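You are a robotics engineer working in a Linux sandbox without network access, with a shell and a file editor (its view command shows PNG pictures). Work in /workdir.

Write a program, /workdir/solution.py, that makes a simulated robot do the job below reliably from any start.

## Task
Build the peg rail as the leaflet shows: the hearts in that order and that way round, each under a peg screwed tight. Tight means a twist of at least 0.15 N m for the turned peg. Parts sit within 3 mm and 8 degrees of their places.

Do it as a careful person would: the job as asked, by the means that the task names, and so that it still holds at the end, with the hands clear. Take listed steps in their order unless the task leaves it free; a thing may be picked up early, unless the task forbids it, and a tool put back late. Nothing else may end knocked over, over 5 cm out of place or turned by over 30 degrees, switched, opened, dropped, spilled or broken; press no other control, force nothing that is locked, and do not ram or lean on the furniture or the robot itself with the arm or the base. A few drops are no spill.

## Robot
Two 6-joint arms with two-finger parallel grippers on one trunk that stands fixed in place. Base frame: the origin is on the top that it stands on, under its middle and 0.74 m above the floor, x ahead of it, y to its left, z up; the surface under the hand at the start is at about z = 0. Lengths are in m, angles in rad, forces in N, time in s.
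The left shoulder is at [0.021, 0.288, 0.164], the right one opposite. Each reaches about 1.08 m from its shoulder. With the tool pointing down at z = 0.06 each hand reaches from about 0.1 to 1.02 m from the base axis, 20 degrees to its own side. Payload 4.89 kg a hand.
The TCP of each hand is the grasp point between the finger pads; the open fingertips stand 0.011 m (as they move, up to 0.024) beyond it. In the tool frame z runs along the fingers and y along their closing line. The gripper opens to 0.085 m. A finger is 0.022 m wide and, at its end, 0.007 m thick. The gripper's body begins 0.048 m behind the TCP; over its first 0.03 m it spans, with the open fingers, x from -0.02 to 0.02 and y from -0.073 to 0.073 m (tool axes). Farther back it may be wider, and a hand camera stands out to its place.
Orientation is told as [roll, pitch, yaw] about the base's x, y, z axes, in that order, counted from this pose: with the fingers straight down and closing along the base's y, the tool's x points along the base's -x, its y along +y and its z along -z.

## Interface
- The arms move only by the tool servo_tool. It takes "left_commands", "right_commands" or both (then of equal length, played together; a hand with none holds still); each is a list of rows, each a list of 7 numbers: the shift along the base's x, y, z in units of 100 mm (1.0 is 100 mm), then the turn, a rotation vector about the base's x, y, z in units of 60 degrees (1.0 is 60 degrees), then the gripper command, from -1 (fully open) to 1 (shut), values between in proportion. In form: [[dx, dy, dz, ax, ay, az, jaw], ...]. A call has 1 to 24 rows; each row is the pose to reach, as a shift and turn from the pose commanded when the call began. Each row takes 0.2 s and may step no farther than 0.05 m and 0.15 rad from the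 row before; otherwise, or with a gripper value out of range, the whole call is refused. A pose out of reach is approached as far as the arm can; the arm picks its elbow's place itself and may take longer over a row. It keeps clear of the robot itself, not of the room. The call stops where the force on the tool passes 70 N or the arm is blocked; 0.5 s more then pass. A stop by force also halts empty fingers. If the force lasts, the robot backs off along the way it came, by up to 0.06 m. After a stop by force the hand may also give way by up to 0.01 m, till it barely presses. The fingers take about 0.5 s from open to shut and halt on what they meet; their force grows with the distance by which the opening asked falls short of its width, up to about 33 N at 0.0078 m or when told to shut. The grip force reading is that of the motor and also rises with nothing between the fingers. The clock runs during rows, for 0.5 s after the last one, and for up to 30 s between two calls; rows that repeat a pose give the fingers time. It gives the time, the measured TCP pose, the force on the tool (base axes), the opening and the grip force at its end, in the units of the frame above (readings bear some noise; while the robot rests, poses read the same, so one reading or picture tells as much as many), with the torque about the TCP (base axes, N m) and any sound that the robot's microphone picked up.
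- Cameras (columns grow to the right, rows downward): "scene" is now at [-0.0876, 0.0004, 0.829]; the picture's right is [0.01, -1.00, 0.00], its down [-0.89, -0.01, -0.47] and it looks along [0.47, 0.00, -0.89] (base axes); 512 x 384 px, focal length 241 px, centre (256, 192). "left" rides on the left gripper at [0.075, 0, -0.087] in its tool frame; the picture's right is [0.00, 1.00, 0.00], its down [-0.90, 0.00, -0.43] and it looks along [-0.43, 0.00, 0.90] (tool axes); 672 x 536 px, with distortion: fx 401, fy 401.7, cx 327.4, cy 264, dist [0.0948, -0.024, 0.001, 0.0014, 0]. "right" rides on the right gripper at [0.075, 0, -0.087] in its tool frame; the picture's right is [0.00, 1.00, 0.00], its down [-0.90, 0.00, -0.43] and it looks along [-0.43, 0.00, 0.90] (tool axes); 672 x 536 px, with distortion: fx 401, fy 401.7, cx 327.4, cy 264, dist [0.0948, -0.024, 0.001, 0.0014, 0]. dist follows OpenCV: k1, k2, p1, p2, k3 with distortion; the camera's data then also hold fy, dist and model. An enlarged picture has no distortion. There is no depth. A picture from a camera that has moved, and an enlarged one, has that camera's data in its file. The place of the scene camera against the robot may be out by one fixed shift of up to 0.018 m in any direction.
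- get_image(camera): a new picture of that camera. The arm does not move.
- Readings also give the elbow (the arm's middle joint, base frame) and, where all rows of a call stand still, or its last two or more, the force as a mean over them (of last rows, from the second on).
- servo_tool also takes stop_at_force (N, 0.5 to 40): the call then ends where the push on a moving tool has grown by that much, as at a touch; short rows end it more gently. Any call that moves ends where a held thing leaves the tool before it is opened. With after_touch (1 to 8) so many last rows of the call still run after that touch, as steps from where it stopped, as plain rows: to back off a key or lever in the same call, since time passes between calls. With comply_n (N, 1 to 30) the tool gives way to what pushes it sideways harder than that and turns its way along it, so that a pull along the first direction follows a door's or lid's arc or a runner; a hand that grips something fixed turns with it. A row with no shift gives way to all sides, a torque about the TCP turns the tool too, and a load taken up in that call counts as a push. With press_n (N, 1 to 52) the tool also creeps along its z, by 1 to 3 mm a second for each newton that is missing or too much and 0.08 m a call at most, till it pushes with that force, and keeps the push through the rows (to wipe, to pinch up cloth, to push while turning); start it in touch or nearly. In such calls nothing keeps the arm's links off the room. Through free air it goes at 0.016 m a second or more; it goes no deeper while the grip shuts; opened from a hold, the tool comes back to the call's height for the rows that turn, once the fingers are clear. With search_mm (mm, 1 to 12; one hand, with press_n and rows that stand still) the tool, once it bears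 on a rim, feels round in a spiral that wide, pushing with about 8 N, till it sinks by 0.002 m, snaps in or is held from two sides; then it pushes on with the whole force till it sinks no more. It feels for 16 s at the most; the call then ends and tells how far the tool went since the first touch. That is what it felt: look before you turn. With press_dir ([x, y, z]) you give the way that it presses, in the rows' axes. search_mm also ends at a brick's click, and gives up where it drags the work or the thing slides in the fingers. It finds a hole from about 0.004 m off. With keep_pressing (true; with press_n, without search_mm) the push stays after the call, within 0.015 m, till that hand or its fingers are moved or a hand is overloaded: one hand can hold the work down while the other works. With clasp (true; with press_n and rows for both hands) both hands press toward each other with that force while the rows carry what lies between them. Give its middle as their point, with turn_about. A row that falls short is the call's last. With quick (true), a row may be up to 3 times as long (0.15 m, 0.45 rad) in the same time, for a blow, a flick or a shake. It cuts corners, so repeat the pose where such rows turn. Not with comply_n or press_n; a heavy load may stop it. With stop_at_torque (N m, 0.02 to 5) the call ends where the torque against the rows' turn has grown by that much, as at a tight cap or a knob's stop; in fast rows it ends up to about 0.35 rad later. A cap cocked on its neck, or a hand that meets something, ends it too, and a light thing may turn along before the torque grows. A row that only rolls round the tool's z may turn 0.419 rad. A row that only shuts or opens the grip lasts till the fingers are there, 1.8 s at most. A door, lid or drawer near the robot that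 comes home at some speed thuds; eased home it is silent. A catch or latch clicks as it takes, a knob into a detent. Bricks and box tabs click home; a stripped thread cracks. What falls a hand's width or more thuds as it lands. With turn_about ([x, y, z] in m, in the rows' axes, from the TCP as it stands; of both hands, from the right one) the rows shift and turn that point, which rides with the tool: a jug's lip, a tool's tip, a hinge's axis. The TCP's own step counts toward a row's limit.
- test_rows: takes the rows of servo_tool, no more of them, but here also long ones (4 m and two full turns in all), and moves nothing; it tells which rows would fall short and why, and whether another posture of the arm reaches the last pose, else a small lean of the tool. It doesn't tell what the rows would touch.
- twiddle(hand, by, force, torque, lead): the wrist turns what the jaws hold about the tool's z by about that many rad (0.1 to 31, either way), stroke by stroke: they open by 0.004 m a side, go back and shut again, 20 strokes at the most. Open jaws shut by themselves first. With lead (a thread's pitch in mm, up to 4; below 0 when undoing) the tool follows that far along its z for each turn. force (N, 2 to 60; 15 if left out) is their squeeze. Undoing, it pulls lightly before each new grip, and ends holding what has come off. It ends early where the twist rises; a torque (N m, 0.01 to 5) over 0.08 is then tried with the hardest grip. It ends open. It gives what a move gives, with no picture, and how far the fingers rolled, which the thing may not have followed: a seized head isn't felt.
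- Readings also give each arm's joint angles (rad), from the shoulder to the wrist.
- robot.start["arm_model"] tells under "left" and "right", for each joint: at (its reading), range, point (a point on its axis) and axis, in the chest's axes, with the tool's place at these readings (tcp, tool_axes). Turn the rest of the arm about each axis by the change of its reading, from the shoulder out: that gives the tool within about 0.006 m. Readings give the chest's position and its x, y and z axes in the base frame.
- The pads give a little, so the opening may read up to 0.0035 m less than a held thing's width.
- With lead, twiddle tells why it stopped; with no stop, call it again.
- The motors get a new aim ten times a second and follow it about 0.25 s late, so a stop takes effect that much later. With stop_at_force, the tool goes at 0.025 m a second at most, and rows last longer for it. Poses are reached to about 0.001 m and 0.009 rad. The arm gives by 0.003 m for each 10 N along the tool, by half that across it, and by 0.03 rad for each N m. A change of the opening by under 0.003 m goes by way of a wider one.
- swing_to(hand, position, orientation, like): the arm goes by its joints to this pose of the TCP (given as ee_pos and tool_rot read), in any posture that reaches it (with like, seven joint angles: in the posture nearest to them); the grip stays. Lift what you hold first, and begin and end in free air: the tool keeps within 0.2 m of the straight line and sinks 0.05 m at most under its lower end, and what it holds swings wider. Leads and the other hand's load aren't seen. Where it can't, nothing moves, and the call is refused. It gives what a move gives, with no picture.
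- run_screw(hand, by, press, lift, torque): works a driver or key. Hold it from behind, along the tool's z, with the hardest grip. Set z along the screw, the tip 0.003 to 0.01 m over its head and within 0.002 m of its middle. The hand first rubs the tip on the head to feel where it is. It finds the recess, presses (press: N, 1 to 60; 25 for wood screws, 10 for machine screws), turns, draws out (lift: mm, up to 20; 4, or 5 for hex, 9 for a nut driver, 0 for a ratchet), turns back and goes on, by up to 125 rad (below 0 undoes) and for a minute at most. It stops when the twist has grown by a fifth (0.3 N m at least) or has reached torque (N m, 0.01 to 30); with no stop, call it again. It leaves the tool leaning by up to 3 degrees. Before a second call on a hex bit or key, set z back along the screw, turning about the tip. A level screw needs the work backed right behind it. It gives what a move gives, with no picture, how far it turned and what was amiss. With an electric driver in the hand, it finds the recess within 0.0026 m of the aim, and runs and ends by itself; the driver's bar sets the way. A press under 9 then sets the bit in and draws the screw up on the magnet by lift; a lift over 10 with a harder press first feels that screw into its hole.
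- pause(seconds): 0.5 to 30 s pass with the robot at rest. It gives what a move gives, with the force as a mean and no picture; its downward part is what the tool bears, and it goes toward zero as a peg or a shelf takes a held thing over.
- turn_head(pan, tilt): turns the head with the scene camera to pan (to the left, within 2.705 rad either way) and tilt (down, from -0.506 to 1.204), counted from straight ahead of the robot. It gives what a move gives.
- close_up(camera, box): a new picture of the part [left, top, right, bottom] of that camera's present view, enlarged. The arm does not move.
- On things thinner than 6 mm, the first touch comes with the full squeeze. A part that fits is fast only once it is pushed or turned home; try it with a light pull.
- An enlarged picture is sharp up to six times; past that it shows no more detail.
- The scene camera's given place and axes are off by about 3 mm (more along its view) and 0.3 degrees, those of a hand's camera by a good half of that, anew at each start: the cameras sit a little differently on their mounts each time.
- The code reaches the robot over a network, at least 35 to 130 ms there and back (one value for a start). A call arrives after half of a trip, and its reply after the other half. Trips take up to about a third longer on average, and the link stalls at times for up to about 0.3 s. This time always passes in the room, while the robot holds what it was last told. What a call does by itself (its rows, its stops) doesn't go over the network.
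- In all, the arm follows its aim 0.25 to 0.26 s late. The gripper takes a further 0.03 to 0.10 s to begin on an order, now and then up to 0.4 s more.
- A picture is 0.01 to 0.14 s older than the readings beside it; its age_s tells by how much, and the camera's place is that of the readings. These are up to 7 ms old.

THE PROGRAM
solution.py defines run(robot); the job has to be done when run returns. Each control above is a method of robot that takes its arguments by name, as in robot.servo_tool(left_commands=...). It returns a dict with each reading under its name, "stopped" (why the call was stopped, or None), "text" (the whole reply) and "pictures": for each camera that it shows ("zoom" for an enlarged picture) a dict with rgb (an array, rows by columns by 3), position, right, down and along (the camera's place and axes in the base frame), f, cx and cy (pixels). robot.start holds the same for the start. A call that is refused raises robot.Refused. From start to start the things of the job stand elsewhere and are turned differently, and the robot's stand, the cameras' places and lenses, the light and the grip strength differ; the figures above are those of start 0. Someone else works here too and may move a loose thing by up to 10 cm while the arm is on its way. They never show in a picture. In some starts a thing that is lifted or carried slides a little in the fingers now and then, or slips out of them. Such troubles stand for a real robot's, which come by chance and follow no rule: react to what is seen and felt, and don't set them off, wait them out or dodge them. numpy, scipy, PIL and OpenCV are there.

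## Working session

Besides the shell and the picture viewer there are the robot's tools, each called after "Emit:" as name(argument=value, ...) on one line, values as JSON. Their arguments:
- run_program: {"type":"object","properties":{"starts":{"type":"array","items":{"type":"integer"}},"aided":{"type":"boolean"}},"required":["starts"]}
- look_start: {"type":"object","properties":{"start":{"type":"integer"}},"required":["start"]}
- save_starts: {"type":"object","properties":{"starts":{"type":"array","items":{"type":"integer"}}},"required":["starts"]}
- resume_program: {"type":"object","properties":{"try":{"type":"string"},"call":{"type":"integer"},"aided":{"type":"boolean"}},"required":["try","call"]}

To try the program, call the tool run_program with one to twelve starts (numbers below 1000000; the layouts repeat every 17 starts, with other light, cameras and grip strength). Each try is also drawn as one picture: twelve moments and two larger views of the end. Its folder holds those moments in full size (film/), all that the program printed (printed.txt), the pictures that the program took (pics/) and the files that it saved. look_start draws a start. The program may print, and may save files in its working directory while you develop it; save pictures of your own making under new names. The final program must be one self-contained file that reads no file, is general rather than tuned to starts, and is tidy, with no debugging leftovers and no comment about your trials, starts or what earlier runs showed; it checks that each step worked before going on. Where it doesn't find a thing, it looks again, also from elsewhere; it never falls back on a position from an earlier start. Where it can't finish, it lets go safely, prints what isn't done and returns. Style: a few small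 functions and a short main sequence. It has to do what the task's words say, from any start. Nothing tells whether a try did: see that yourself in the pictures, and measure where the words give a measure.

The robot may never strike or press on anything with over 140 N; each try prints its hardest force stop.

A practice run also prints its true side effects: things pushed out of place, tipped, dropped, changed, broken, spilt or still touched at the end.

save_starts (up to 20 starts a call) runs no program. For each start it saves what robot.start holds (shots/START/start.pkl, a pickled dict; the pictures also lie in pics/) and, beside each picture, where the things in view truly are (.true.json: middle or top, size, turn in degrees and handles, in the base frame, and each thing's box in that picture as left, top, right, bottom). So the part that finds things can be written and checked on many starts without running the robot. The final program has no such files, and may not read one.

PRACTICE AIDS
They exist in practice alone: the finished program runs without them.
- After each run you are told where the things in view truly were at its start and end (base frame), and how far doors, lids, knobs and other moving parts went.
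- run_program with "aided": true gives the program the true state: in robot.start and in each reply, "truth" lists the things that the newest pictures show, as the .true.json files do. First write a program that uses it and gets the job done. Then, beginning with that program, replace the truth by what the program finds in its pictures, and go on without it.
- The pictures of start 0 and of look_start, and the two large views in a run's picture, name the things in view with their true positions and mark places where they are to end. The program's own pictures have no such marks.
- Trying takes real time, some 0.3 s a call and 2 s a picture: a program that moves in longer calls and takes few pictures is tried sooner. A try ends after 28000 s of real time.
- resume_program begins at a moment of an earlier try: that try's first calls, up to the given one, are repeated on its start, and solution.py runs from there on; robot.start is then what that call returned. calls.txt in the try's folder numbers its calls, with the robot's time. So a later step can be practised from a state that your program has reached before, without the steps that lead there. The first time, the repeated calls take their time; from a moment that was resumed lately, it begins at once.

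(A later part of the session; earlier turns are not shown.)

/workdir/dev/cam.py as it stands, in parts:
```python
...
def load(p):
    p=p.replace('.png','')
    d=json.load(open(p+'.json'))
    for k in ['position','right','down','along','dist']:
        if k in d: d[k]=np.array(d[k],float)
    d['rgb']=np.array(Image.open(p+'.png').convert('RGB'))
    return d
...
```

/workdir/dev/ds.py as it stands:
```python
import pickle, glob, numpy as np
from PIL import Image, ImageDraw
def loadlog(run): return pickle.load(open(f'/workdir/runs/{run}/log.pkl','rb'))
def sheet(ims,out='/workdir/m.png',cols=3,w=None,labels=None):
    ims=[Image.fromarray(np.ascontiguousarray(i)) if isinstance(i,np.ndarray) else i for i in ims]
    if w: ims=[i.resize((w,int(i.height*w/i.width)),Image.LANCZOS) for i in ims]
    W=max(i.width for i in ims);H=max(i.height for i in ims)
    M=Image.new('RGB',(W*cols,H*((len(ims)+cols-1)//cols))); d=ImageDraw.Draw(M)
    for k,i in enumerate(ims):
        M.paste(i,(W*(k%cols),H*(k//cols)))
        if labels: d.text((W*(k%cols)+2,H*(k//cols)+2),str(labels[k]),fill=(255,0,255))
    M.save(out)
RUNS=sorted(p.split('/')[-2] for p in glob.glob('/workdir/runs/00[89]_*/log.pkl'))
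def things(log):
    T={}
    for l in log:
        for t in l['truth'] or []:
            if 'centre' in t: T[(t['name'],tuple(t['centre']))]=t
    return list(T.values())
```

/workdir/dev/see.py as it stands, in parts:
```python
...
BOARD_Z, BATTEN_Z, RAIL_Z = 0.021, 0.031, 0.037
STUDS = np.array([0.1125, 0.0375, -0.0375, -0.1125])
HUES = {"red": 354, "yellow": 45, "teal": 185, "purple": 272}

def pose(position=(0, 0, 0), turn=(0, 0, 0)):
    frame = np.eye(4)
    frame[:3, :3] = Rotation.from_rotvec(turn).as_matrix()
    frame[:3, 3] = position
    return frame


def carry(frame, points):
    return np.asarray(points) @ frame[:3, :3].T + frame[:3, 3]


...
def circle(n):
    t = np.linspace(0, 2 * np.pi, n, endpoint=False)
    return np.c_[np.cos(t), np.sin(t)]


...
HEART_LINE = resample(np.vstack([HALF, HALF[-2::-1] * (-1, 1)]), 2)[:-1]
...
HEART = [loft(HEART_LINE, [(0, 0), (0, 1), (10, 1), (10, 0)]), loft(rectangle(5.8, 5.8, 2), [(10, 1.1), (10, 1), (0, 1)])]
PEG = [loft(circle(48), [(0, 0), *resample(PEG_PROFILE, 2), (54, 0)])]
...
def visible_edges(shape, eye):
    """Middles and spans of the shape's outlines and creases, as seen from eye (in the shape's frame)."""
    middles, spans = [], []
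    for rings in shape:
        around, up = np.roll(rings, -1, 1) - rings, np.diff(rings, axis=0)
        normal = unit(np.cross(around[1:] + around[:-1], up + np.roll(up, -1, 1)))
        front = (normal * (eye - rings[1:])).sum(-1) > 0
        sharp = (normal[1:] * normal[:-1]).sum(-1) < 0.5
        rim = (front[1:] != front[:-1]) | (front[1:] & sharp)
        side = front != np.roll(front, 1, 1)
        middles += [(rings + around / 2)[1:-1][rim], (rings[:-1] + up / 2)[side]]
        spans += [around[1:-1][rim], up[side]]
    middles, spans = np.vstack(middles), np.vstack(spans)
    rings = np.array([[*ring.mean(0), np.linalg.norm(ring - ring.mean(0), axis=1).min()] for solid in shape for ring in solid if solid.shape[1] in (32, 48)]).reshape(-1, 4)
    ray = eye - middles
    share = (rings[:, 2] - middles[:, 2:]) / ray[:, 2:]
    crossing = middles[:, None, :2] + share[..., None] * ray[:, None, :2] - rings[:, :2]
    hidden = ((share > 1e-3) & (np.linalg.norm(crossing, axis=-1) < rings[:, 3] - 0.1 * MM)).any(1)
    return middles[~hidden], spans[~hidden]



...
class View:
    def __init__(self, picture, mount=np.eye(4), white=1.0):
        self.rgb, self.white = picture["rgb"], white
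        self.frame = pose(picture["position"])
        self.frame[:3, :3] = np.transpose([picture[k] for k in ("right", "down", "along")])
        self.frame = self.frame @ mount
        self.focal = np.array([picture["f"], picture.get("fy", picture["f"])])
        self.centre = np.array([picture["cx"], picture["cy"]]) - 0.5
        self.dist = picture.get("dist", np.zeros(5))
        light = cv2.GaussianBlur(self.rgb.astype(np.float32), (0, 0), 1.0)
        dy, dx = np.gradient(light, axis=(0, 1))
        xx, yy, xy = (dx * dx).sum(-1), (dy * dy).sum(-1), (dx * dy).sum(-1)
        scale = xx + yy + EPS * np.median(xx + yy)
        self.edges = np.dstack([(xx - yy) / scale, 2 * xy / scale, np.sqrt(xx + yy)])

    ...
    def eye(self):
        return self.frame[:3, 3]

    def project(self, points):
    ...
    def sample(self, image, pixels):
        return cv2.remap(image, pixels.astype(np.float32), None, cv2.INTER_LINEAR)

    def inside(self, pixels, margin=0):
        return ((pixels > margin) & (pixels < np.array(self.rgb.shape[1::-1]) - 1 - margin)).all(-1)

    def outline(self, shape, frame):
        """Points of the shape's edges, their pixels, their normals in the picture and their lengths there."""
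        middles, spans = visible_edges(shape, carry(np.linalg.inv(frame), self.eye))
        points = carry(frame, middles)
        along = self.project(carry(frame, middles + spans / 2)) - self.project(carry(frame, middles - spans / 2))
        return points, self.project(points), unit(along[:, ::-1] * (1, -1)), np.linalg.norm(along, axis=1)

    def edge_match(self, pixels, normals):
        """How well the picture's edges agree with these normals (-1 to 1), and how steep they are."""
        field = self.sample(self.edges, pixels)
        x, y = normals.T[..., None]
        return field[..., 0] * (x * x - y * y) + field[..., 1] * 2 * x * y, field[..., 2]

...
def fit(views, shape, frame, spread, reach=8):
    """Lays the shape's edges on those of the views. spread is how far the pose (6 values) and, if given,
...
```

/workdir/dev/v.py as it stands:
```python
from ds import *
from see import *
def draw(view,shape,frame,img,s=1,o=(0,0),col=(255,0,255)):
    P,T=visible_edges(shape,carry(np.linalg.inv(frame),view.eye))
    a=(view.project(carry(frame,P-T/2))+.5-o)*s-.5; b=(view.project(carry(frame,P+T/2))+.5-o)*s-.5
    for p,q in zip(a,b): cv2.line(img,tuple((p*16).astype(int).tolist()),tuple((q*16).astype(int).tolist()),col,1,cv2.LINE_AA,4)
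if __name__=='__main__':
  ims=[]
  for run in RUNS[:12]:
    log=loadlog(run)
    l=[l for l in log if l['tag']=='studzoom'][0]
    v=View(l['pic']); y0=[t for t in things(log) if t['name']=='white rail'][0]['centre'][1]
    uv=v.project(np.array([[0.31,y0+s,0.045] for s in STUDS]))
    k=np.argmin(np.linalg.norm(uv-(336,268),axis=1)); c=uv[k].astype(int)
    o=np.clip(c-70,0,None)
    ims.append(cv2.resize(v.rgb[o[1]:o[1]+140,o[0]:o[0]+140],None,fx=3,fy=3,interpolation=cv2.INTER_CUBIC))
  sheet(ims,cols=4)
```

View /workdir/m.png

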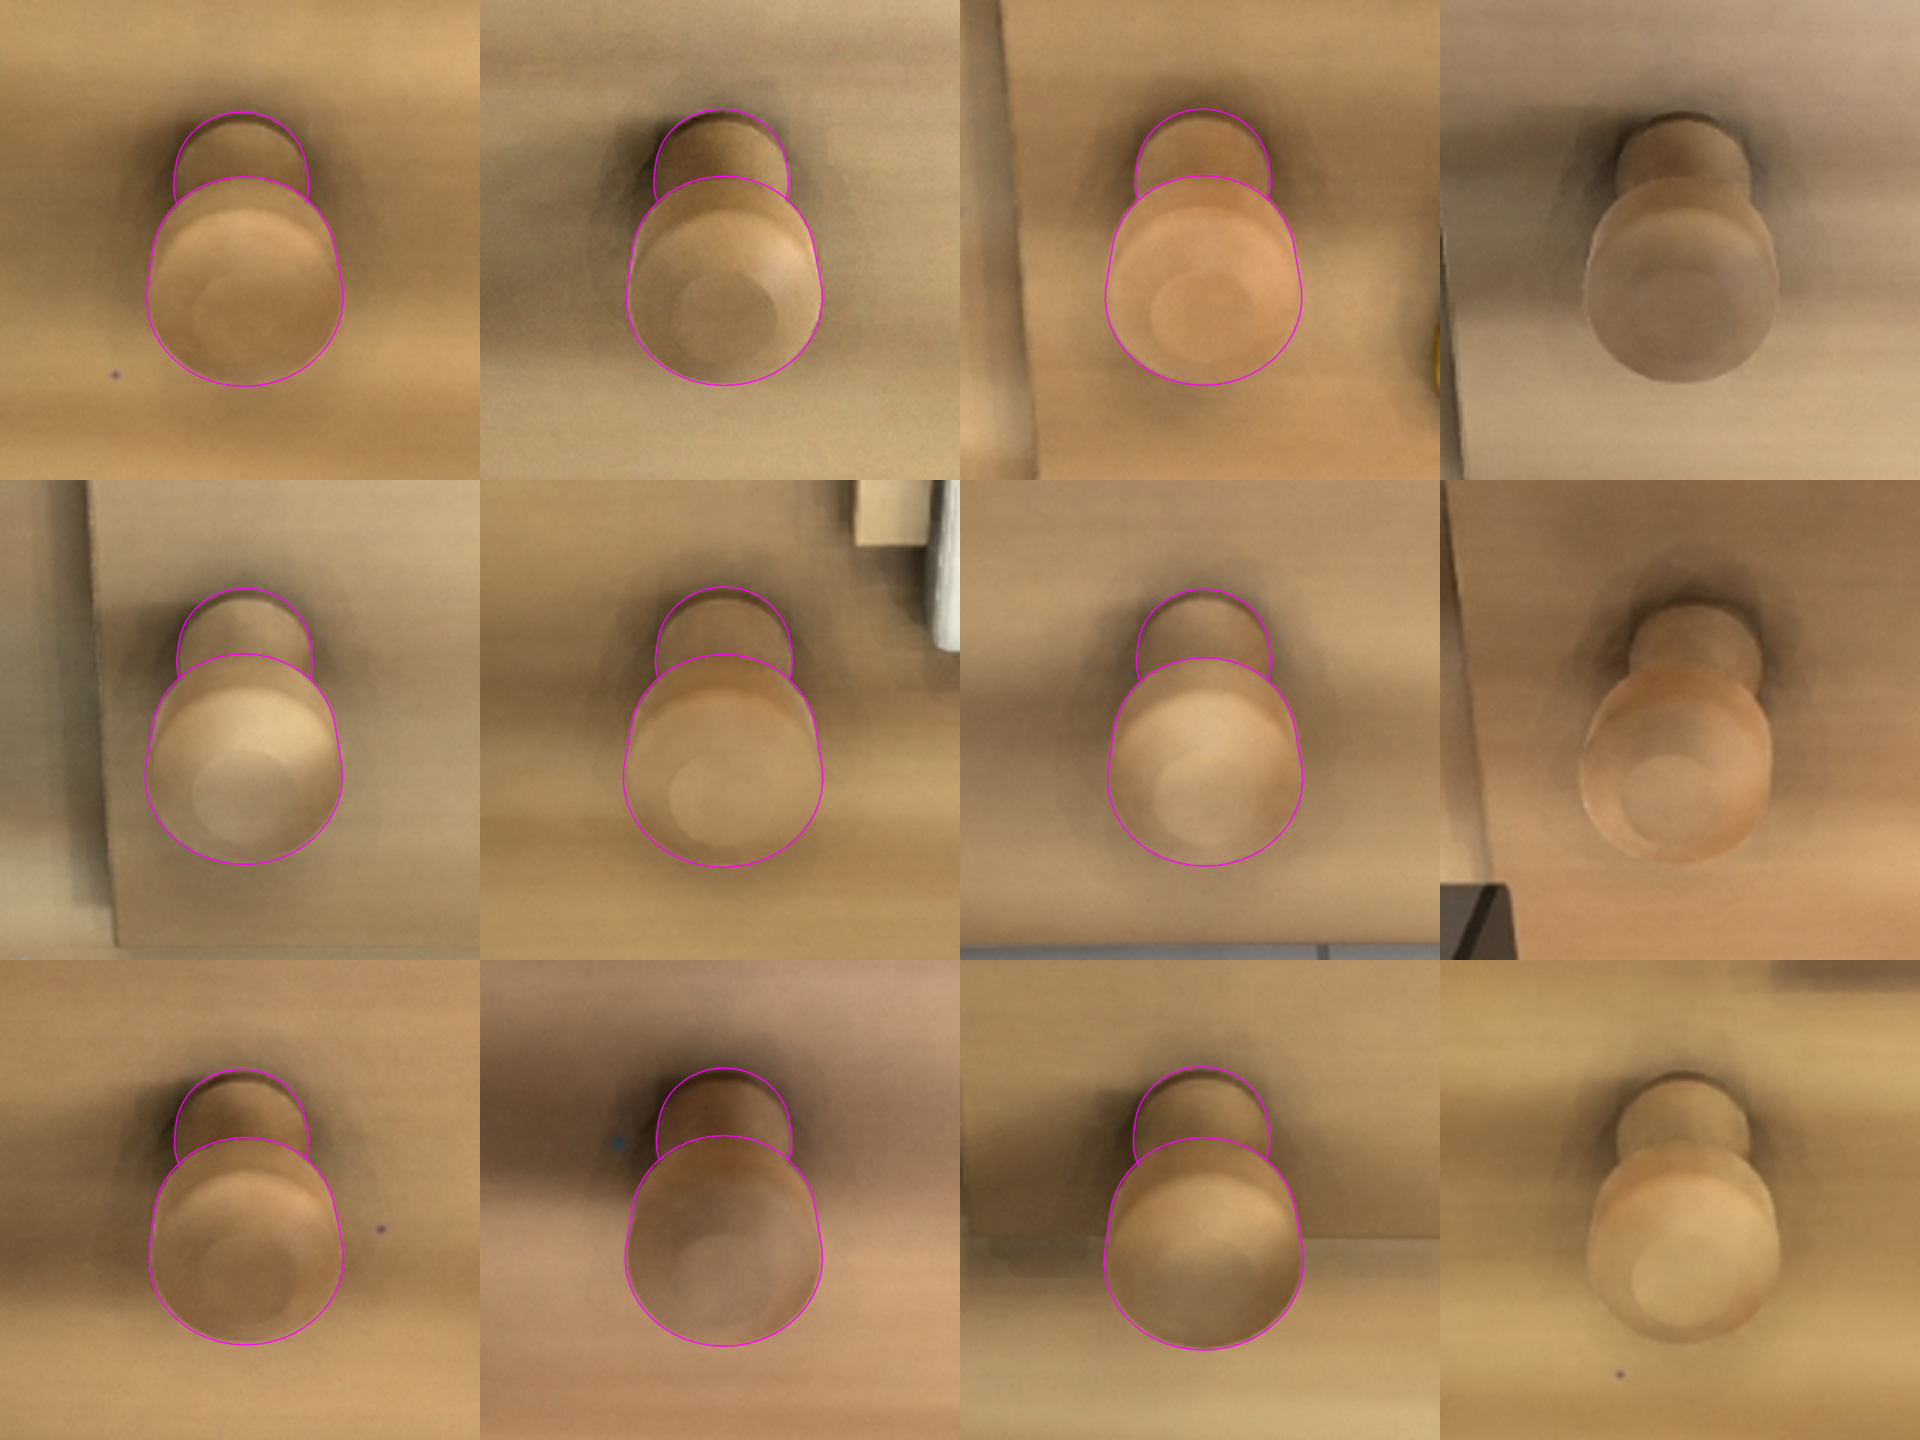

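```bash
cd /workdir/dev; python3 - <<'E'
s=open('see.py').read()
s=s.replace(".sum(-1) < 0.5",".sum(-1) < 0.88")
s=s.replace('HUES = {"red": 354, "yellow": 45, "teal": 185, "purple": 272}','PAINTS = {"red": (354, 0.70), "yellow": (45, 0.70), "teal": (185, 0.58), "purple": (272, 0.45)}')
s=s.replace('''    def inside(self''','''    def on_plane(self, pixels, z):
        matrix = np.array([[self.focal[0], 0, self.centre[0]], [0, self.focal[1], self.centre[1]], [0, 0, 1]])
        flat = cv2.undistortPoints(np.reshape(pixels, (-1, 1, 2)).astype(float), matrix, np.array(self.dist, float))[:, 0]
        rays = np.c_[flat, np.ones(len(flat))] @ self.frame[:3, :3].T
        return self.eye + rays * (z - self.eye[2]) / np.minimum(rays[:, 2:], -0.05)

    def paint(self, name):
        """1 where the picture has this paint's colour, else 0."""
        balanced = cv2.blur(self.rgb, (3, 3)) / self.white
        hue, saturation, value = cv2.split(cv2.cvtColor(balanced.astype(np.float32), cv2.COLOR_RGB2HSV))
        wanted_hue, wanted_saturation = PAINTS[name]
        off = np.abs(saturation * np.exp(1j * np.radians(hue)) - wanted_saturation * np.exp(1j * np.radians(wanted_hue)))
        return ((off < (0.15 if name == "yellow" else 0.25)) & (value > 0.12)).astype(np.uint8)

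    def inside(self''')
s+='''

def grid(xs, ys, zs=(0,)):
    return np.stack(np.meshgrid(xs, ys, zs, indexing="ij"), -1).reshape(-1, 3)


def scan(view, shape, frame):
    """The best match of the shape's edges among level shifts of about 20 pixels, and the pose there."""
    steps = np.arange(-11, 12) * 2 * np.linalg.norm(frame[:3, 3] - view.eye) / view.focal[0]
    shifts = grid(steps, steps)
    points, _, normals, lengths = view.outline(shape, frame)
    some = np.searchsorted(np.cumsum(lengths), np.linspace(0, lengths.sum(), 70, endpoint=False))
    scores = view.edge_match(view.project(points[some, None] + shifts), normals[some])[0].mean(0)
    return scores.max(), pose(shifts[scores.argmax()]) @ frame


LEVEL = (0.003, 0.003, 0, 0, 0, 0.1)


def find_heart(view, name):
    found = []
    mask = view.paint(name)
    _, _, stats, centres = cv2.connectedComponentsWithStats(mask)
    for stat, centre in zip(stats[1:], centres[1:]):
        place = view.on_plane(centre, BOARD_Z + 0.008)[0] - (0, 0, 0.008)
        area = stat[cv2.CC_STAT_AREA] * (np.linalg.norm(place - view.eye) / view.focal[0]) ** 2
        if 3e-4 < area < 5e-3:
            guesses = [scan(view, HEART, pose(place, (0, 0, yaw))) for yaw in np.radians(range(0, 360, 12))]
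            s,g=max(guesses, key=lambda guess: guess[0])
            found.append((*fit([view], HEART, g, LEVEL),s))
    return found


def find_pegs(view):
    height, width = view.rgb.shape[:2]
    places = view.on_plane(grid(range(20, width, 40), range(20, height, 36))[:, :2], BOARD_Z)
    places = places[np.abs(places[:,0]-0.35)<0.2]
    guesses = sorted((scan(view, PEG, pose(place)) for place in places), key=lambda guess: -guess[0])
    found = []
    for score, frame in guesses[:20]:
        if all(np.linalg.norm((frame - other[0])[:3, 3]) > 0.02 for other in found):
            found.append((*fit([view], PEG, frame, LEVEL[:2], 4), score))
    return found
'''
open('see.py','w').write(s)
E
cat > t_find.py <<'E'
from v import *
import sys,time,see
see.EPS=float(sys.argv[1])
np.set_printoptions(precision=2,suppress=True,linewidth=200)
M=pickle.load(open('mounts.pkl','rb'))
good={'peg':[],'heart':[]};bad={'peg':[],'heart':[]};miss=[];t0=time.time();n=0
for run in RUNS:
    log=loadlog(run); T=things(log); y0=[t for t in T if t['name']=='white rail'][0]['centre'][1]
    for i,l in enumerate(log):
        if l['tag'] not in ('survey','mid'): continue
        v=View(l['pic'],M[run,l['camera']]); n+=1
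        px=v.project(grid(np.linspace(.285,.335,5),y0+np.linspace(-.15,.15,20),[RAIL_Z])); px=px[v.inside(px)]
        v.white=np.median(v.sample(v.rgb,px[None])[0],0)
        res={'turned peg':find_pegs(v)}
        for c in PAINTS: res[c+' rail heart']=find_heart(v,c)
        for name,fs in res.items():
            kind='peg' if 'peg' in name else 'heart'
            ts=[t for t in T if t['name']==name]; hit=set()
            for fr,q,s in fs:
                d=[np.linalg.norm(fr[:2,3]-t['centre'][:2]) for t in ts]; k=int(np.argmin(d))
                dy=abs((np.degrees(np.arctan2(fr[1,0],fr[0,0]))-ts[k]['yaw']+180)%360-180) if kind=='heart' else 0
                if d[k]<0.004 and dy<5: good[kind].append((round(s,2),round(q,2),run,i,*v.project(fr[:3,3]).astype(int).tolist())); hit.add(k)
                else: bad[kind].append((round(s,2),round(q,2),run,i,*v.project(fr[:3,3]).astype(int).tolist(),round(d[k],3)))
            for k,t in enumerate(ts):
                uv=v.project(np.array(t['centre']))
                if k not in hit and v.inside(uv,15): miss.append((name,run,i,*uv.astype(int).tolist()))
print((time.time()-t0)/n)
f=lambda L:[tuple(float(x) if isinstance(x,np.floating) else x for x in l) for l in L]
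for k in good:
    print(k,len(good[k]),'median',np.median([g[:2] for g in good[k]],0),'worst',*f(sorted(good[k])[:8]),sep='\n '); print('false',*f(sorted(bad[k])[::-1][:8]),sep='\n ')
print(miss)
E
python3 t_find.py 6
```

```text
1.0448595924036843
peg
 155
 median
 [0.52 0.44]
 worst
 (0.28, 0.53, '009_start14', 0, 20, 281)
 (0.28, 0.64, '008_start1', 1, 651, 254)
 (0.29, 0.75, '009_start10', 13, 655, 190)
 (0.31, 0.62, '009_start10', 2, 651, 191)
 (0.34, 0.33, '009_start6', 1, 465, 300)
 (0.36, 0.34, '009_start4', 1, 199, 312)
 (0.36, 0.46, '008_start9', 1, 632, 225)
 (0.37, 0.48, '009_start8', 0, 37, 236)
false
 (0.52, 0.4, '009_start12', 2, 270, 72, 0.073)
 (0.51, 0.36, '009_start12', 14, 260, 72, 0.072)
 (0.5, 0.41, '008_start5', 1, 284, 92, 0.17)
 (0.49, 0.39, '008_start9', 0, 359, 109, 0.142)
 (0.48, 0.29, '009_start3', 1, 271, 38, 0.076)
 (0.47, 0.25, '009_start6', 13, 459, 253, 0.177)
 (0.46, 0.29, '009_start10', 0, 264, 280, 0.136)
 (0.45, 0.39, '009_start8', 15, 387, 244, 0.116)
heart
 178
 median
 [0.78 0.73]
 worst
 (0.3, 0.72, '009_start6', 13, -2, 256)
 (0.3, 0.75, '009_start6', 2, -1, 258)
 (0.37, 0.76, '009_start6', 1, 671, 269)
 (0.51, 0.58, '009_start3', 14, 27, 35)
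 (0.53, 0.82, '009_start3', 14, 664, 68)
 (0.54, 0.75, '009_start6', 13, 15, 160)
 (0.54, 0.79, '009_start6', 2, 13, 161)
 (0.57, 0.72, '009_start3', 2, 660, 71)
false
 (0.59, 0.42, '009_start16', 2, 383, 509, 0.57)
 (0.57, 0.44, '009_start10', 2, 269, 513, 0.427)
 (0.57, 0.37, '009_start10', 2, 384, 512, 0.446)
 (0.57, 0.35, '009_start7', 15, 385, 511, 0.696)
 (0.56, 0.42, '009_start10', 13, 386, 513, 0.449)
 (0.56, 0.39, '009_start8', 2, 266, 513, 0.448)
 (0.56, 0.38, '008_start9', 2, 385, 514, 0.563)
 (0.56, 0.36, '009_start8', 2, 381, 511, 0.558)
[]
```

```bash
cd /workdir/dev; cat > crop.py <<'E'
from v import *
def crops(L,half=50,s=3):
    ims=[]
    for run,i,u,v in L:
        im=loadlog(run)[i]['pic']['rgb']; im=np.pad(im,((half,half),(half,half),(0,0)))
        im=cv2.resize(im[v:v+2*half,u:u+2*half],None,fx=s,fy=s,interpolation=cv2.INTER_CUBIC)
        ims.append(np.clip(im*(220/np.percentile(im,99)),0,255).astype(np.uint8))
    sheet(ims,cols=5)
if __name__=='__main__':
  crops([('009_start6',1,465,300),('009_start4',1,199,312),('008_start9',1,632,225),('009_start8',0,37,236),('009_start14',0,20,281),
  ('009_start12',2,270,72),('008_start5',1,284,92),('008_start9',0,359,109),('009_start6',13,459,253),('009_start10',0,264,280)])
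E
python3 crop.py
```

```text
(no output)
```

View /workdir/m.png

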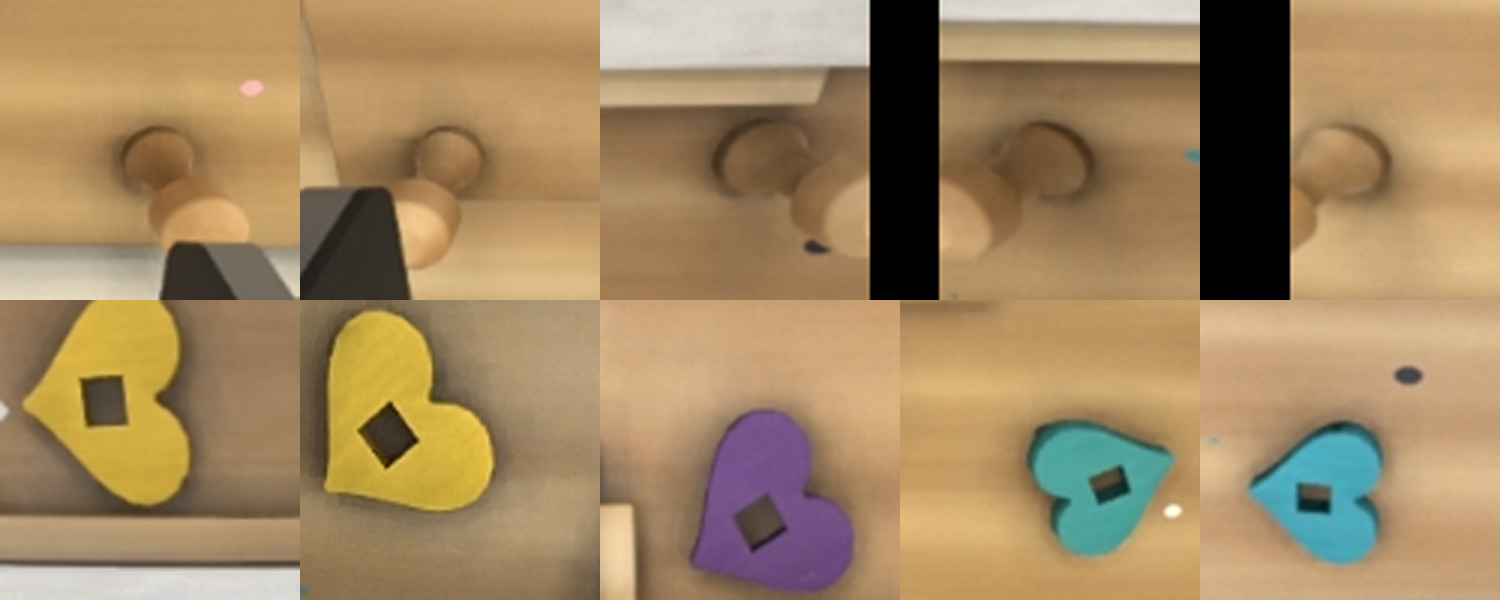

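```bash
cd /workdir/dev; python3 - <<'E'
s=open('see.py').read()
s=s.replace('"purple": (272, 0.45)}','"purple": (272, 0.45), "peg": (30, 0.43)}')
s=s.replace('''    for score, frame in guesses[:20]:
        if all(''','''    wood = view.paint("peg").astype(np.float32)
    for score, frame in guesses[:20]:
        fill = view.sample(wood, view.project(carry(frame, grid((-.005,.005),(-.005,.005),(.005,.025,.045))))[None]).mean()
        if fill>0.7 and all(''')
s=s.replace("if 3e-4 < area < 5e-3:","if 3e-4 < area < 5e-3 and place[0]<0.51:")
open('see.py','w').write(s)
E
sed -i "s/for c in PAINTS:/for c in list(PAINTS)[:4]:/" t_find.py
python3 t_find.py 6 & python3 t_find.py 2 > o2.txt; wait; cat o2.txt
```

```text
0.9567074349948338
peg
 151
 median
 [0.52 0.44]
 worst
 (0.34, 0.33, '009_start6', 1, 465, 300)
 (0.36, 0.34, '009_start4', 1, 199, 312)
 (0.36, 0.46, '008_start9', 1, 632, 225)
 (0.37, 0.48, '009_start8', 0, 37, 236)
 (0.4, 0.31, '009_start7', 15, 110, 176)
 (0.4, 0.43, '009_start16', 2, 627, 166)
 (0.41, 0.47, '009_start16', 15, 629, 166)
 (0.42, 0.3, '009_start3', 14, 49, 128)
false
 (0.37, 0.21, '009_start8', 15, 478, 245, 0.029)
 (0.35, 0.22, '009_start6', 0, 142, 276, 0.037)
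 (0.35, 0.18, '009_start16', 15, 595, 156, 0.033)
 (0.34, 0.22, '008_start9', 1, 598, 207, 0.04)
 (0.34, 0.21, '008_start1', 2, 443, 234, 0.024)
 (0.33, 0.21, '009_start16', 15, 514, 245, 0.033)
 (0.33, 0.18, '009_start7', 15, 474, 210, 0.024)
 (0.33, 0.18, '009_start16', 2, 594, 156, 0.033)
heart
 178
 median
 [0.78 0.73]
 worst
 (0.3, 0.72, '009_start6', 13, -2, 256)
 (0.3, 0.75, '009_start6', 2, -1, 258)
 (0.37, 0.76, '009_start6', 1, 671, 269)
 (0.51, 0.58, '009_start3', 14, 27, 35)
 (0.53, 0.82, '009_start3', 14, 664, 68)
 (0.54, 0.75, '009_start6', 13, 15, 160)
 (0.54, 0.79, '009_start6', 2, 13, 161)
 (0.57, 0.72, '009_start3', 2, 660, 71)
false
 (0.33, 0.26, '009_start12', 1, 35, 281, 0.558)
 (0.33, 0.25, '009_start6', 1, 36, 282, 0.215)
 (0.33, 0.23, '008_start5', 1, 98, 256, 0.445)
 (0.32, 0.26, '009_start8', 1, 36, 281, 0.209)
 (0.32, 0.26, '008_start1', 1, 80, 250, 0.481)
 (0.32, 0.25, '009_start14', 1, 40, 284, 0.338)
 (0.32, 0.24, '009_start7', 1, 84, 255, 0.189)
 (0.32, 0.24, '009_start3', 1, 84, 251, 0.407)
[]
0.9678389600345066
peg
 151
 median
 [0.61 0.52]
 worst
 (0.36, 0.38, '009_start6', 1, 465, 300)
 (0.4, 0.38, '009_start4', 1, 199, 312)
 (0.42, 0.54, '008_start9', 1, 632, 225)
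 (0.42, 0.55, '009_start8', 0, 37, 236)
 (0.45, 0.51, '009_start16', 2, 627, 166)
 (0.46, 0.41, '009_start3', 0, 481, 293)
 (0.46, 0.69, '009_start12', 1, 641, 274)
 (0.47, 0.41, '009_start7', 15, 110, 176)
false
 (0.46, 0.26, '009_start8', 15, 478, 245, 0.029)
 (0.45, 0.23, '009_start16', 15, 595, 156, 0.033)
 (0.41, 0.27, '009_start16', 15, 514, 245, 0.033)
 (0.41, 0.27, '008_start1', 2, 443, 234, 0.024)
 (0.41, 0.24, '009_start16', 2, 594, 156, 0.033)
 (0.41, 0.15, '009_start14', 2, 482, 201, 0.032)
 (0.4, 0.26, '009_start16', 2, 513, 245, 0.032)
 (0.4, 0.23, '009_start8', 2, 474, 246, 0.028)
heart
 176
 median
 [0.81 0.76]
 worst
 (0.38, 0.79, '009_start6', 1, 671, 269)
 (0.56, 0.62, '009_start3', 14, 27, 35)
 (0.56, 0.84, '009_start6', 2, 13, 161)
 (0.56, 0.86, '009_start3', 14, 664, 68)
 (0.58, 0.81, '009_start6', 13, 15, 160)
 (0.61, 0.78, '009_start3', 2, 660, 71)
 (0.63, 0.75, '009_start12', 0, 13, 47)
 (0.63, 0.8, '009_start14', 1, 636, 40)
false
 (0.38, 0.28, '009_start12', 1, 35, 281, 0.558)
 (0.37, 0.27, '009_start6', 1, 36, 282, 0.215)
 (0.37, 0.22, '009_start3', 1, 95, 256, 0.397)
 (0.37, 0.21, '009_start11', 1, 57, 288, 0.479)
 (0.36, 0.28, '009_start14', 1, 40, 284, 0.338)
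 (0.36, 0.27, '009_start16', 1, 38, 276, 0.148)
 (0.36, 0.26, '009_start7', 1, 36, 283, 0.246)
 (0.36, 0.26, '008_start5', 1, 98, 256, 0.445)
[]
```

```bash
cd /workdir/dev; python3 - <<'E'
s=open('see.py').read()
s=s.replace("light = cv2.GaussianBlur(self.rgb.astype(np.float32), (0, 0), 1.0)","light = cv2.GaussianBlur(self.rgb.astype(np.float32), (0, 0), S1)\n        light -= HP * cv2.GaussianBlur(light, (0, 0), S2)")
s=s.replace("EPS = 6","EPS = 4\nS1,S2,HP=1.0,3.0,1.0")
s=s.replace("> 0.02 for other","> 0.042 for other")
open('see.py','w').write(s)
s=open('t_find.py').read()
s=s.replace("see.EPS=float(sys.argv[1])","see.EPS,see.S1,see.S2,see.HP=map(float,sys.argv[1:5])")
s=s[:s.index("for k in good:")]+'''
for k in good:
    g=np.array([x[:2] for x in good[k]]);b=np.array([x[:2] for x in bad[k]])
    print(sys.argv[1:],k,len(g),'pct 0,5,50',np.percentile(g,[0,5,50],axis=0).T.ravel(),'false',np.sort(b,0)[-3:].T.ravel(),len(miss))
'''
open('t_find2.py','w').write(s)
E
for a in "4 1 3 0" "4 1 3 1" "4 1 5 1" "2 1 4 1" "4 0.7 4 1" "4 1.3 4 1" "8 1 4 1" "4 1 4 0.8"; do echo $a; done | xargs -P2 -L1 python3 t_find2.py | grep -v '^[01]'
```

```text
['4', '1', '3', '1'] peg 151 pct 0,5,50 [0.33 0.48 0.59 0.4  0.46 0.54] false [0.3  0.3  0.34 0.21 0.23 0.24] 0
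['4', '1', '3', '1'] heart 176 pct 0,5,50 [0.33 0.56 0.75 0.64 0.69 0.76] false [0.42 0.44 0.47 0.57 0.65 0.74] 0
['4', '1', '3', '0'] peg 151 pct 0,5,50 [0.35 0.44 0.56 0.34 0.39 0.47] false [0.32 0.33 0.34 0.17 0.19 0.24] 0
['4', '1', '3', '0'] heart 177 pct 0,5,50 [0.31 0.62 0.8  0.6  0.66 0.75] false [0.34 0.35 0.35 0.27 0.28 0.63] 0
['4', '1', '5', '1'] peg 151 pct 0,5,50 [0.33 0.46 0.57 0.36 0.41 0.51] false [0.26 0.26 0.27 0.16 0.17 0.18] 0
['4', '1', '5', '1'] heart 176 pct 0,5,50 [0.36 0.6  0.77 0.63 0.68 0.75] false [0.41 0.41 0.43 0.58 0.74 0.77] 0
['2', '1', '4', '1'] peg 151 pct 0,5,50 [0.33 0.51 0.62 0.42 0.49 0.57] false [0.3  0.3  0.31 0.2  0.2  0.21] 0
['2', '1', '4', '1'] heart 176 pct 0,5,50 [0.35 0.6  0.78 0.66 0.7  0.77] false [0.45 0.46 0.5  0.63 0.79 0.8 ] 0
['4', '0.7', '4', '1'] peg 151 pct 0,5,50 [0.34 0.47 0.58 0.39 0.45 0.53] false [0.27 0.3  0.31 0.19 0.2  0.21] 0
['4', '0.7', '4', '1'] heart 178 pct 0,5,50 [0.29 0.54 0.74 0.66 0.7  0.76] false [0.41 0.44 0.47 0.32 0.32 0.52] 0
['4', '1.3', '4', '1'] peg 151 pct 0,5,50 [0.32 0.46 0.56 0.35 0.4  0.49] false [0.27 0.29 0.3  0.17 0.18 0.18] 0
['4', '1.3', '4', '1'] heart 176 pct 0,5,50 [0.36 0.59 0.77 0.62 0.66 0.74] false [0.42 0.42 0.43 0.59 0.75 0.77] 0
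['8', '1', '4', '1'] peg 151 pct 0,5,50 [0.31 0.42 0.51 0.3  0.35 0.45] false [0.26 0.28 0.29 0.17 0.17 0.18] 0
['8', '1', '4', '1'] heart 178 pct 0,5,50 [0.28 0.54 0.73 0.6  0.65 0.72] false [0.41 0.41 0.44 0.3  0.31 0.48] 0
['4', '1', '4', '0.8'] peg 151 pct 0,5,50 [0.34 0.47 0.59 0.38 0.44 0.53] false [0.28 0.3  0.31 0.18 0.18 0.18] 0
['4', '1', '4', '0.8'] heart 176 pct 0,5,50 [0.36 0.61 0.78 0.65 0.69 0.76] false [0.39 0.4  0.42 0.6  0.75 0.77] 0
```

```bash
cd /workdir/dev; python3 - <<'E'
s=open('see.py').read()
s=s.replace("EPS = 4\nS1,S2,HP=1.0,3.0,1.0","EPS = 2\nS1,S2,HP=1.0,4.0,1.0")
s+='''

def flatten(view, image, frame, half_x, half_y, step):
    """The image laid out on the frame's x-y plane (rows along x, columns along y), and each cell's place there."""
    xs, ys = np.arange(-half_x, half_x, step), np.arange(-half_y, half_y, step)
    cells = grid(xs, ys).reshape(len(xs), len(ys), 3)
    return view.sample(image, view.project(carry(frame, cells))), cells


def rough_rail(view):
    """The pose of a white bar of the rail's size, or None."""
    plane = pose((0.4, 0, RAIL_Z))
    rgb, cells = flatten(view, view.rgb, plane, 0.3, 0.6, 0.002)
    blue = cv2.blur(rgb[..., 2] ** 2.0 / (rgb.max(-1) + 1.0), (3, 3))
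    for level in np.linspace(0.85, 0.4, 10) * blue.max():
        mask = cv2.morphologyEx((blue > level).astype(np.uint8), cv2.MORPH_OPEN, np.ones((5, 5)))
        for contour in cv2.findContours(mask, cv2.RETR_EXTERNAL, cv2.CHAIN_APPROX_SIMPLE)[0]:
            corners = cv2.boxPoints(cv2.minAreaRect(cells[contour[:, 0, 1], contour[:, 0, 0], :2].astype(np.float32)))
            short, long = sorted(np.diff(corners[:3], axis=0), key=np.linalg.norm)
            if abs(np.linalg.norm(long) - 0.32) < 0.02 and abs(np.linalg.norm(short) - 0.072) < 0.012 and cv2.contourArea(contour) * 0.002 ** 2 > 0.019:
                return plane @ pose((*corners.mean(0), 0), (0, 0, -np.arctan(long[0] / long[1])))
    return None


def rail_white(view, rail):
    pixels = view.project(carry(rail, grid((-0.025, 0.025), np.linspace(-0.15, 0.15, 30))))
    return np.median(view.sample(view.rgb, pixels[None, view.inside(pixels)])[0], axis=0)


def drawn_heart(scale, quarter):
    """A heart under its peg as the leaflet draws it from above, at scale cells per mm."""
    sheet = np.zeros((72 * 4, 72 * 4), np.float32)
    line = carry(pose(turn=(0, 0, quarter * np.pi / 2)), np.c_[HEART_LINE, 0 * HEART_LINE[:, 0]])
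    cv2.fillPoly(sheet, [np.int32(4 * (36 + line[:, 1::-1]))], 1)
    cv2.circle(sheet, (144, 144), 56, 0, -1)
    return cv2.resize(sheet, None, fx=scale / 4, fy=scale / 4, interpolation=cv2.INTER_AREA)


def read_top_view(view, page):
    """The hearts of the leaflet's view from above, from left to right, as (colour, yaw); None if it is not in view."""
    hearts = []
    for colour in list(PAINTS)[:4]:
        sheet, cells = flatten(view, view.paint(colour).astype(np.float32), page, 0.07, 0.11, 0.0004)
        matches = [(cv2.matchTemplate(sheet + 0.01 * np.eye(*sheet.shape, dtype=np.float32), drawn_heart(scale, quarter), cv2.TM_CCOEFF_NORMED), quarter)
                   for scale in (0.6, 0.7, 0.8, 0.9) for quarter in range(-2, 2)]
        match, quarter = max(matches, key=lambda entry: entry[0].max())
        row, column = np.unravel_index(match.argmax(), match.shape) + (np.array(sheet.shape) - match.shape) // 2
        hearts.append((*cells[row, column, 1::-1].round(4).tolist(), round(float(match.max()),2), colour, quarter, round(float(max(m.max() for m,q in matches if q!=quarter)),2)))
    hearts.sort(reverse=True)
    return hearts
'''
open('see.py','w').write(s)
E
cat > t_leaf.py <<'E'
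from v import *
import sys,time,see
np.set_printoptions(precision=3,suppress=True,linewidth=200)
M=pickle.load(open('mounts.pkl','rb'));ims=[]
for run in RUNS:
    log=loadlog(run); T=things(log); y0=[t for t in T if t['name']=='white rail'][0]['centre'][1]
    rail=pose((.31,y0,RAIL_Z))
    for i,l in enumerate(log):
        if l['tag']=='mid':
            v=View(l['pic']); r=rough_rail(v); white=rail_white(v,rail)
            print(run,'rail',None if r is None else ((r-rail)[:3,3]*1e3,r[1,0].round(3)),end=' ')
        if l['tag']=='leafzoom':
            v=View(l['pic'],M[run,l['camera']],white)
            page=rail@pose((.19,-.12,-RAIL_Z),(0,-np.radians(63),0))@pose((.07,0,0))
            h=read_top_view(v,page); print(*[x for x in h])
            if len(ims)<6: ims.append(flatten(v,v.rgb,page,.07,.11,.0004)[0][::-1,::-1])
sheet(ims,cols=3)
import pickle
for s in range(17):
    st=pickle.load(open(f'/workdir/shots/{s}/start.pkl','rb'))
    r=rough_rail(View(st['pictures']['scene'])); print(s,None if r is None else (r[:3,3],r[1,0].round(3)))
E
python3 t_leaf.py
```

```text
008_start1 rail (array([-2.,  0.,  0.]), np.float64(0.0)) (0.0004, -0.0016, 0.92, 'red', -1, 0.63) (-0.0208, -0.0016, 0.8, 'teal', -1, 0.77) (-0.042, -0.0016, 0.89, 'yellow', -1, 0.64) (-0.0576, 0.0204, 0.99, 'purple', 0, 0.83)
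008_start1 rail (array([-2., -1.,  0.]), np.float64(0.0)) (0.022, 0.0124, 0.87, 'purple', -2, 0.86) (0.0012, -0.0012, 0.92, 'red', -1, 0.62) (-0.02, -0.0012, 0.81, 'teal', -1, 0.6) (-0.0412, -0.0012, 0.89, 'yellow', -1, 0.64)
008_start5 rail (array([-0.,  2.,  0.]), np.float64(-0.0)) (-0.0, -0.0016, 0.9, 'red', -1, 0.61) (-0.0216, -0.0016, 0.87, 'teal', -1, 0.61) (-0.0428, -0.002, 0.86, 'yellow', -1, 0.83) (-0.064, -0.0016, 0.89, 'purple', -1, 0.59)
008_start5 rail (array([1., 3., 0.]), np.float64(0.0)) (0.0276, 0.0148, 1.0, 'purple', -2, 0.98) (0.0012, -0.0016, 0.93, 'red', -1, 0.62) (-0.02, -0.0016, 0.87, 'teal', -1, 0.61) (-0.0412, -0.0016, 0.89, 'yellow', -1, 0.6)
008_start9 rail (array([-3.,  2.,  0.]), np.float64(0.0)) (0.0012, -0.0016, 0.91, 'red', -1, 0.63) (-0.02, -0.0016, 0.79, 'teal', -1, 0.75) (-0.0412, -0.0016, 0.87, 'yellow', -1, 0.64) (-0.0556, 0.02, 1.0, 'purple', 0, 0.84)
008_start9 rail (array([1., 0., 0.]), np.float64(0.0)) (-0.0, -0.0016, 0.91, 'red', -1, 0.63) (-0.0212, -0.0016, 0.8, 'teal', -1, 0.66) (-0.0424, -0.0016, 0.87, 'yellow', -1, 0.64) (-0.0584, 0.0172, 0.85, 'purple', -2, 0.82)
009_start10 rail (array([1., 0., 0.]), np.float64(0.0)) (0.0284, 0.0124, 1.0, 'purple', -1, 1.0) (-0.0004, -0.0008, 0.89, 'red', -1, 0.62) (-0.022, -0.0008, 0.81, 'teal', -1, 0.61) (-0.0432, -0.0012, 0.84, 'yellow', -1, 0.61)
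009_start10 rail (array([-2.,  3.,  0.]), np.float64(0.0)) (0.0224, 0.0128, 0.94, 'purple', 0, 0.89) (0.0012, -0.0012, 0.92, 'red', -1, 0.62) (-0.02, -0.0012, 0.86, 'teal', -1, 0.61) (-0.0412, -0.0012, 0.87, 'yellow', -1, 0.59)
009_start11 rail (array([-1.,  1.,  0.]), np.float64(0.0)) (0.0292, 0.0136, 0.92, 'purple', 1, 0.87) (-0.0004, -0.0012, 0.91, 'red', -1, 0.63) (-0.0116, 0.056, 0.92, 'teal', 1, 0.9) (-0.0428, -0.0016, 0.88, 'yellow', -1, 0.63)
009_start11 rail (array([-1.,  3.,  0.]), np.float64(0.0)) (0.0336, 0.0112, 1.0, 'purple', -1, 1.0) (0.0012, -0.0016, 0.92, 'red', -1, 0.62) (-0.02, -0.0016, 0.86, 'teal', -1, 0.61) (-0.0412, -0.0016, 0.89, 'yellow', -1, 0.63)
009_start12 rail (array([-0.,  3.,  0.]), np.float64(-0.0)) (0.0004, -0.0016, 0.91, 'red', -1, 0.62) (-0.01, 0.056, 0.82, 'teal', 0, 0.81) (-0.0604, 0.0148, 0.94, 'purple', 0, 0.91) (-0.0616, 0.0552, 1.0, 'yellow', -2, 0.85)
009_start12 rail (array([-1.,  0.,  0.]), np.float64(0.0)) (-0.0, -0.0016, 0.91, 'red', -1, 0.62) (-0.0212, -0.0012, 0.81, 'teal', -1, 0.59) (-0.0424, -0.0016, 0.87, 'yellow', -1, 0.63) (-0.0584, 0.0172, 0.97, 'purple', -2, 0.89)
009_start14 rail (array([3., 0., 0.]), np.float64(0.0)) (0.0212, 0.0128, 0.89, 'purple', 1, 0.87) (-0.0, -0.0008, 0.87, 'red', -1, 0.61) (-0.0212, -0.0008, 0.78, 'teal', -1, 0.6) (-0.0424, -0.0008, 0.83, 'yellow', -1, 0.63)
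009_start14 rail (array([3., 3., 0.]), np.float64(0.0)) (0.0012, -0.0012, 0.89, 'red', -1, 0.63) (-0.02, -0.0012, 0.81, 'teal', -1, 0.61) (-0.0412, -0.0016, 0.86, 'yellow', -1, 0.63) (-0.0544, 0.0228, 1.0, 'purple', -2, 1.0)
009_start16 rail (array([1., 2., 0.]), np.float64(0.0)) (0.0012, -0.0004, 0.9, 'red', -1, 0.63) (-0.0196, -0.0004, 0.77, 'teal', -1, 0.59) (-0.0408, -0.0004, 0.84, 'yellow', -1, 0.62) (-0.0564, 0.0224, 1.0, 'purple', -2, 1.0)
009_start16 rail (array([-2.,  2.,  0.]), np.float64(0.0)) (0.0008, -0.0016, 0.89, 'red', -1, 0.63) (-0.0204, -0.0016, 0.77, 'teal', -1, 0.58) (-0.0416, -0.002, 0.84, 'yellow', -1, 0.62) (-0.0564, 0.0204, 1.0, 'purple', -1, 0.96)
009_start2 rail (array([ 1., -1.,  0.]), np.float64(0.0)) (0.0008, -0.0008, 0.92, 'red', -1, 0.63) (-0.0204, -0.0004, 0.83, 'teal', -1, 0.61) (-0.0416, -0.0008, 0.9, 'yellow', -1, 0.63) (-0.0628, -0.0004, 0.85, 'purple', -1, 0.59)
009_start2 rail (array([-1.,  2.,  0.]), np.float64(0.0)) (0.0016, -0.0016, 0.93, 'red', -1, 0.63) (-0.0196, -0.0016, 0.83, 'teal', -1, 0.63) (-0.0408, -0.0016, 0.88, 'yellow', -1, 0.62) (-0.0544, 0.0224, 1.0, 'purple', -2, 1.0)
009_start3 rail (array([ 1., -1.,  0.]), np.float64(0.0)) (0.0224, 0.0128, 1.0, 'purple', 0, 0.77) (0.0004, -0.0024, 0.87, 'red', -1, 0.63) (-0.0048, 0.012, 1.0, 'teal', 1, 0.74) (-0.0424, -0.0024, 0.83, 'yellow', -1, 0.63)
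009_start3 rail (array([-0.,  3.,  0.]), np.float64(0.0)) (0.0008, -0.0012, 0.9, 'red', -1, 0.63) (-0.0204, -0.0008, 0.79, 'teal', -1, 0.6) (-0.0416, -0.0012, 0.86, 'yellow', -1, 0.63) (-0.0628, -0.0008, 0.85, 'purple', -1, 0.59)
009_start4 rail (array([1., 0., 0.]), np.float64(0.0)) (0.032, 0.012, 0.96, 'purple', -1, 0.82) (0.0004, -0.0008, 0.9, 'red', -1, 0.63) (-0.0204, -0.0008, 0.75, 'teal', -1, 0.58) (-0.0416, -0.0008, 0.87, 'yellow', -1, 0.64)
009_start4 rail (array([-1.,  2.,  0.]), np.float64(0.0)) (0.0016, -0.0016, 0.91, 'red', -1, 0.63) (-0.0196, -0.0016, 0.78, 'teal', -1, 0.6) (-0.0408, -0.0016, 0.88, 'yellow', -1, 0.63) (-0.0564, 0.0144, 1.0, 'purple', -1, 1.0)
009_start6 rail (array([-3., -1.,  0.]), np.float64(0.0)) (0.0448, 0.0156, 0.94, 'purple', 0, 0.92) (-0.0, -0.0016, 0.9, 'red', -1, 0.61) (-0.0212, -0.0016, 0.78, 'teal', -1, 0.6) (-0.0424, -0.0016, 0.87, 'yellow', -1, 0.65)
009_start6 rail (array([ 3., -1.,  0.]), np.float64(0.0)) (0.0004, -0.0012, 0.9, 'red', -1, 0.63) (-0.0208, -0.0012, 0.76, 'teal', -1, 0.59) (-0.042, -0.0012, 0.86, 'yellow', -1, 0.64) (-0.0584, 0.0148, 1.0, 'purple', -1, 1.0)
009_start7 rail (array([-0.,  2.,  0.]), np.float64(-0.0)) (-0.0, -0.0008, 0.89, 'red', -1, 0.62) (-0.0212, -0.0008, 0.8, 'teal', -1, 0.59) (-0.0424, -0.0008, 0.86, 'yellow', -1, 0.62) (-0.0576, 0.0188, 1.0, 'purple', 0, 0.83)
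009_start7 rail (array([-1., -1.,  0.]), np.float64(0.0)) (0.032, 0.0116, 0.93, 'purple', -1, 0.87) (0.0012, -0.0012, 0.87, 'red', -1, 0.61) (-0.02, -0.0012, 0.76, 'teal', -1, 0.6) (-0.0412, -0.0016, 0.84, 'yellow', -1, 0.63)
009_start8 rail (array([-1., -1.,  0.]), np.float64(0.0)) (0.0308, 0.0116, 0.9, 'purple', -1, 0.81) (0.002, -0.0012, 0.88, 'red', -1, 0.74) (-0.0192, -0.0012, 0.8, 'teal', -1, 0.6) (-0.0408, -0.0012, 0.84, 'yellow', -1, 0.64)
009_start8 rail (array([-1.,  1.,  0.]), np.float64(0.0)) (0.0316, 0.0112, 1.0, 'purple', -1, 0.99) (0.0004, -0.0016, 0.91, 'red', -1, 0.62) (-0.0136, 0.0552, 0.86, 'teal', -2, 0.82) (-0.042, -0.002, 0.84, 'yellow', -1, 0.6)
0 (array([ 0.31 , -0.069,  0.037]), np.float64(-0.0))
1 (array([0.32 , 0.032, 0.037]), np.float64(0.008))
2 (array([0.314, 0.038, 0.037]), np.float64(0.0))
3 (array([ 0.312, -0.071,  0.037]), np.float64(0.0))
4 (array([0.321, 0.031, 0.037]), np.float64(0.0))
5 (array([0.327, 0.036, 0.037]), np.float64(0.0))
6 (array([0.314, 0.031, 0.037]), np.float64(0.0))
7 (array([0.316, 0.134, 0.037]), np.float64(0.0))
8 (array([0.306, 0.034, 0.037]), np.float64(-0.0))
9 (array([0.31 , 0.131, 0.037]), np.float64(-0.0))
10 (array([ 0.324, -0.071,  0.037]), np.float64(0.0))
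11 (array([0.317, 0.133, 0.037]), np.float64(0.0))
12 (array([0.304, 0.028, 0.037]), np.float64(0.0))
13 (array([0.308, 0.025, 0.037]), np.float64(0.0))
14 (array([ 0.32 , -0.064,  0.037]), np.float64(-0.0))
15 (array([0.307, 0.028, 0.037]), np.float64(0.0))
16 (array([0.316, 0.042, 0.037]), np.float64(0.0))
```

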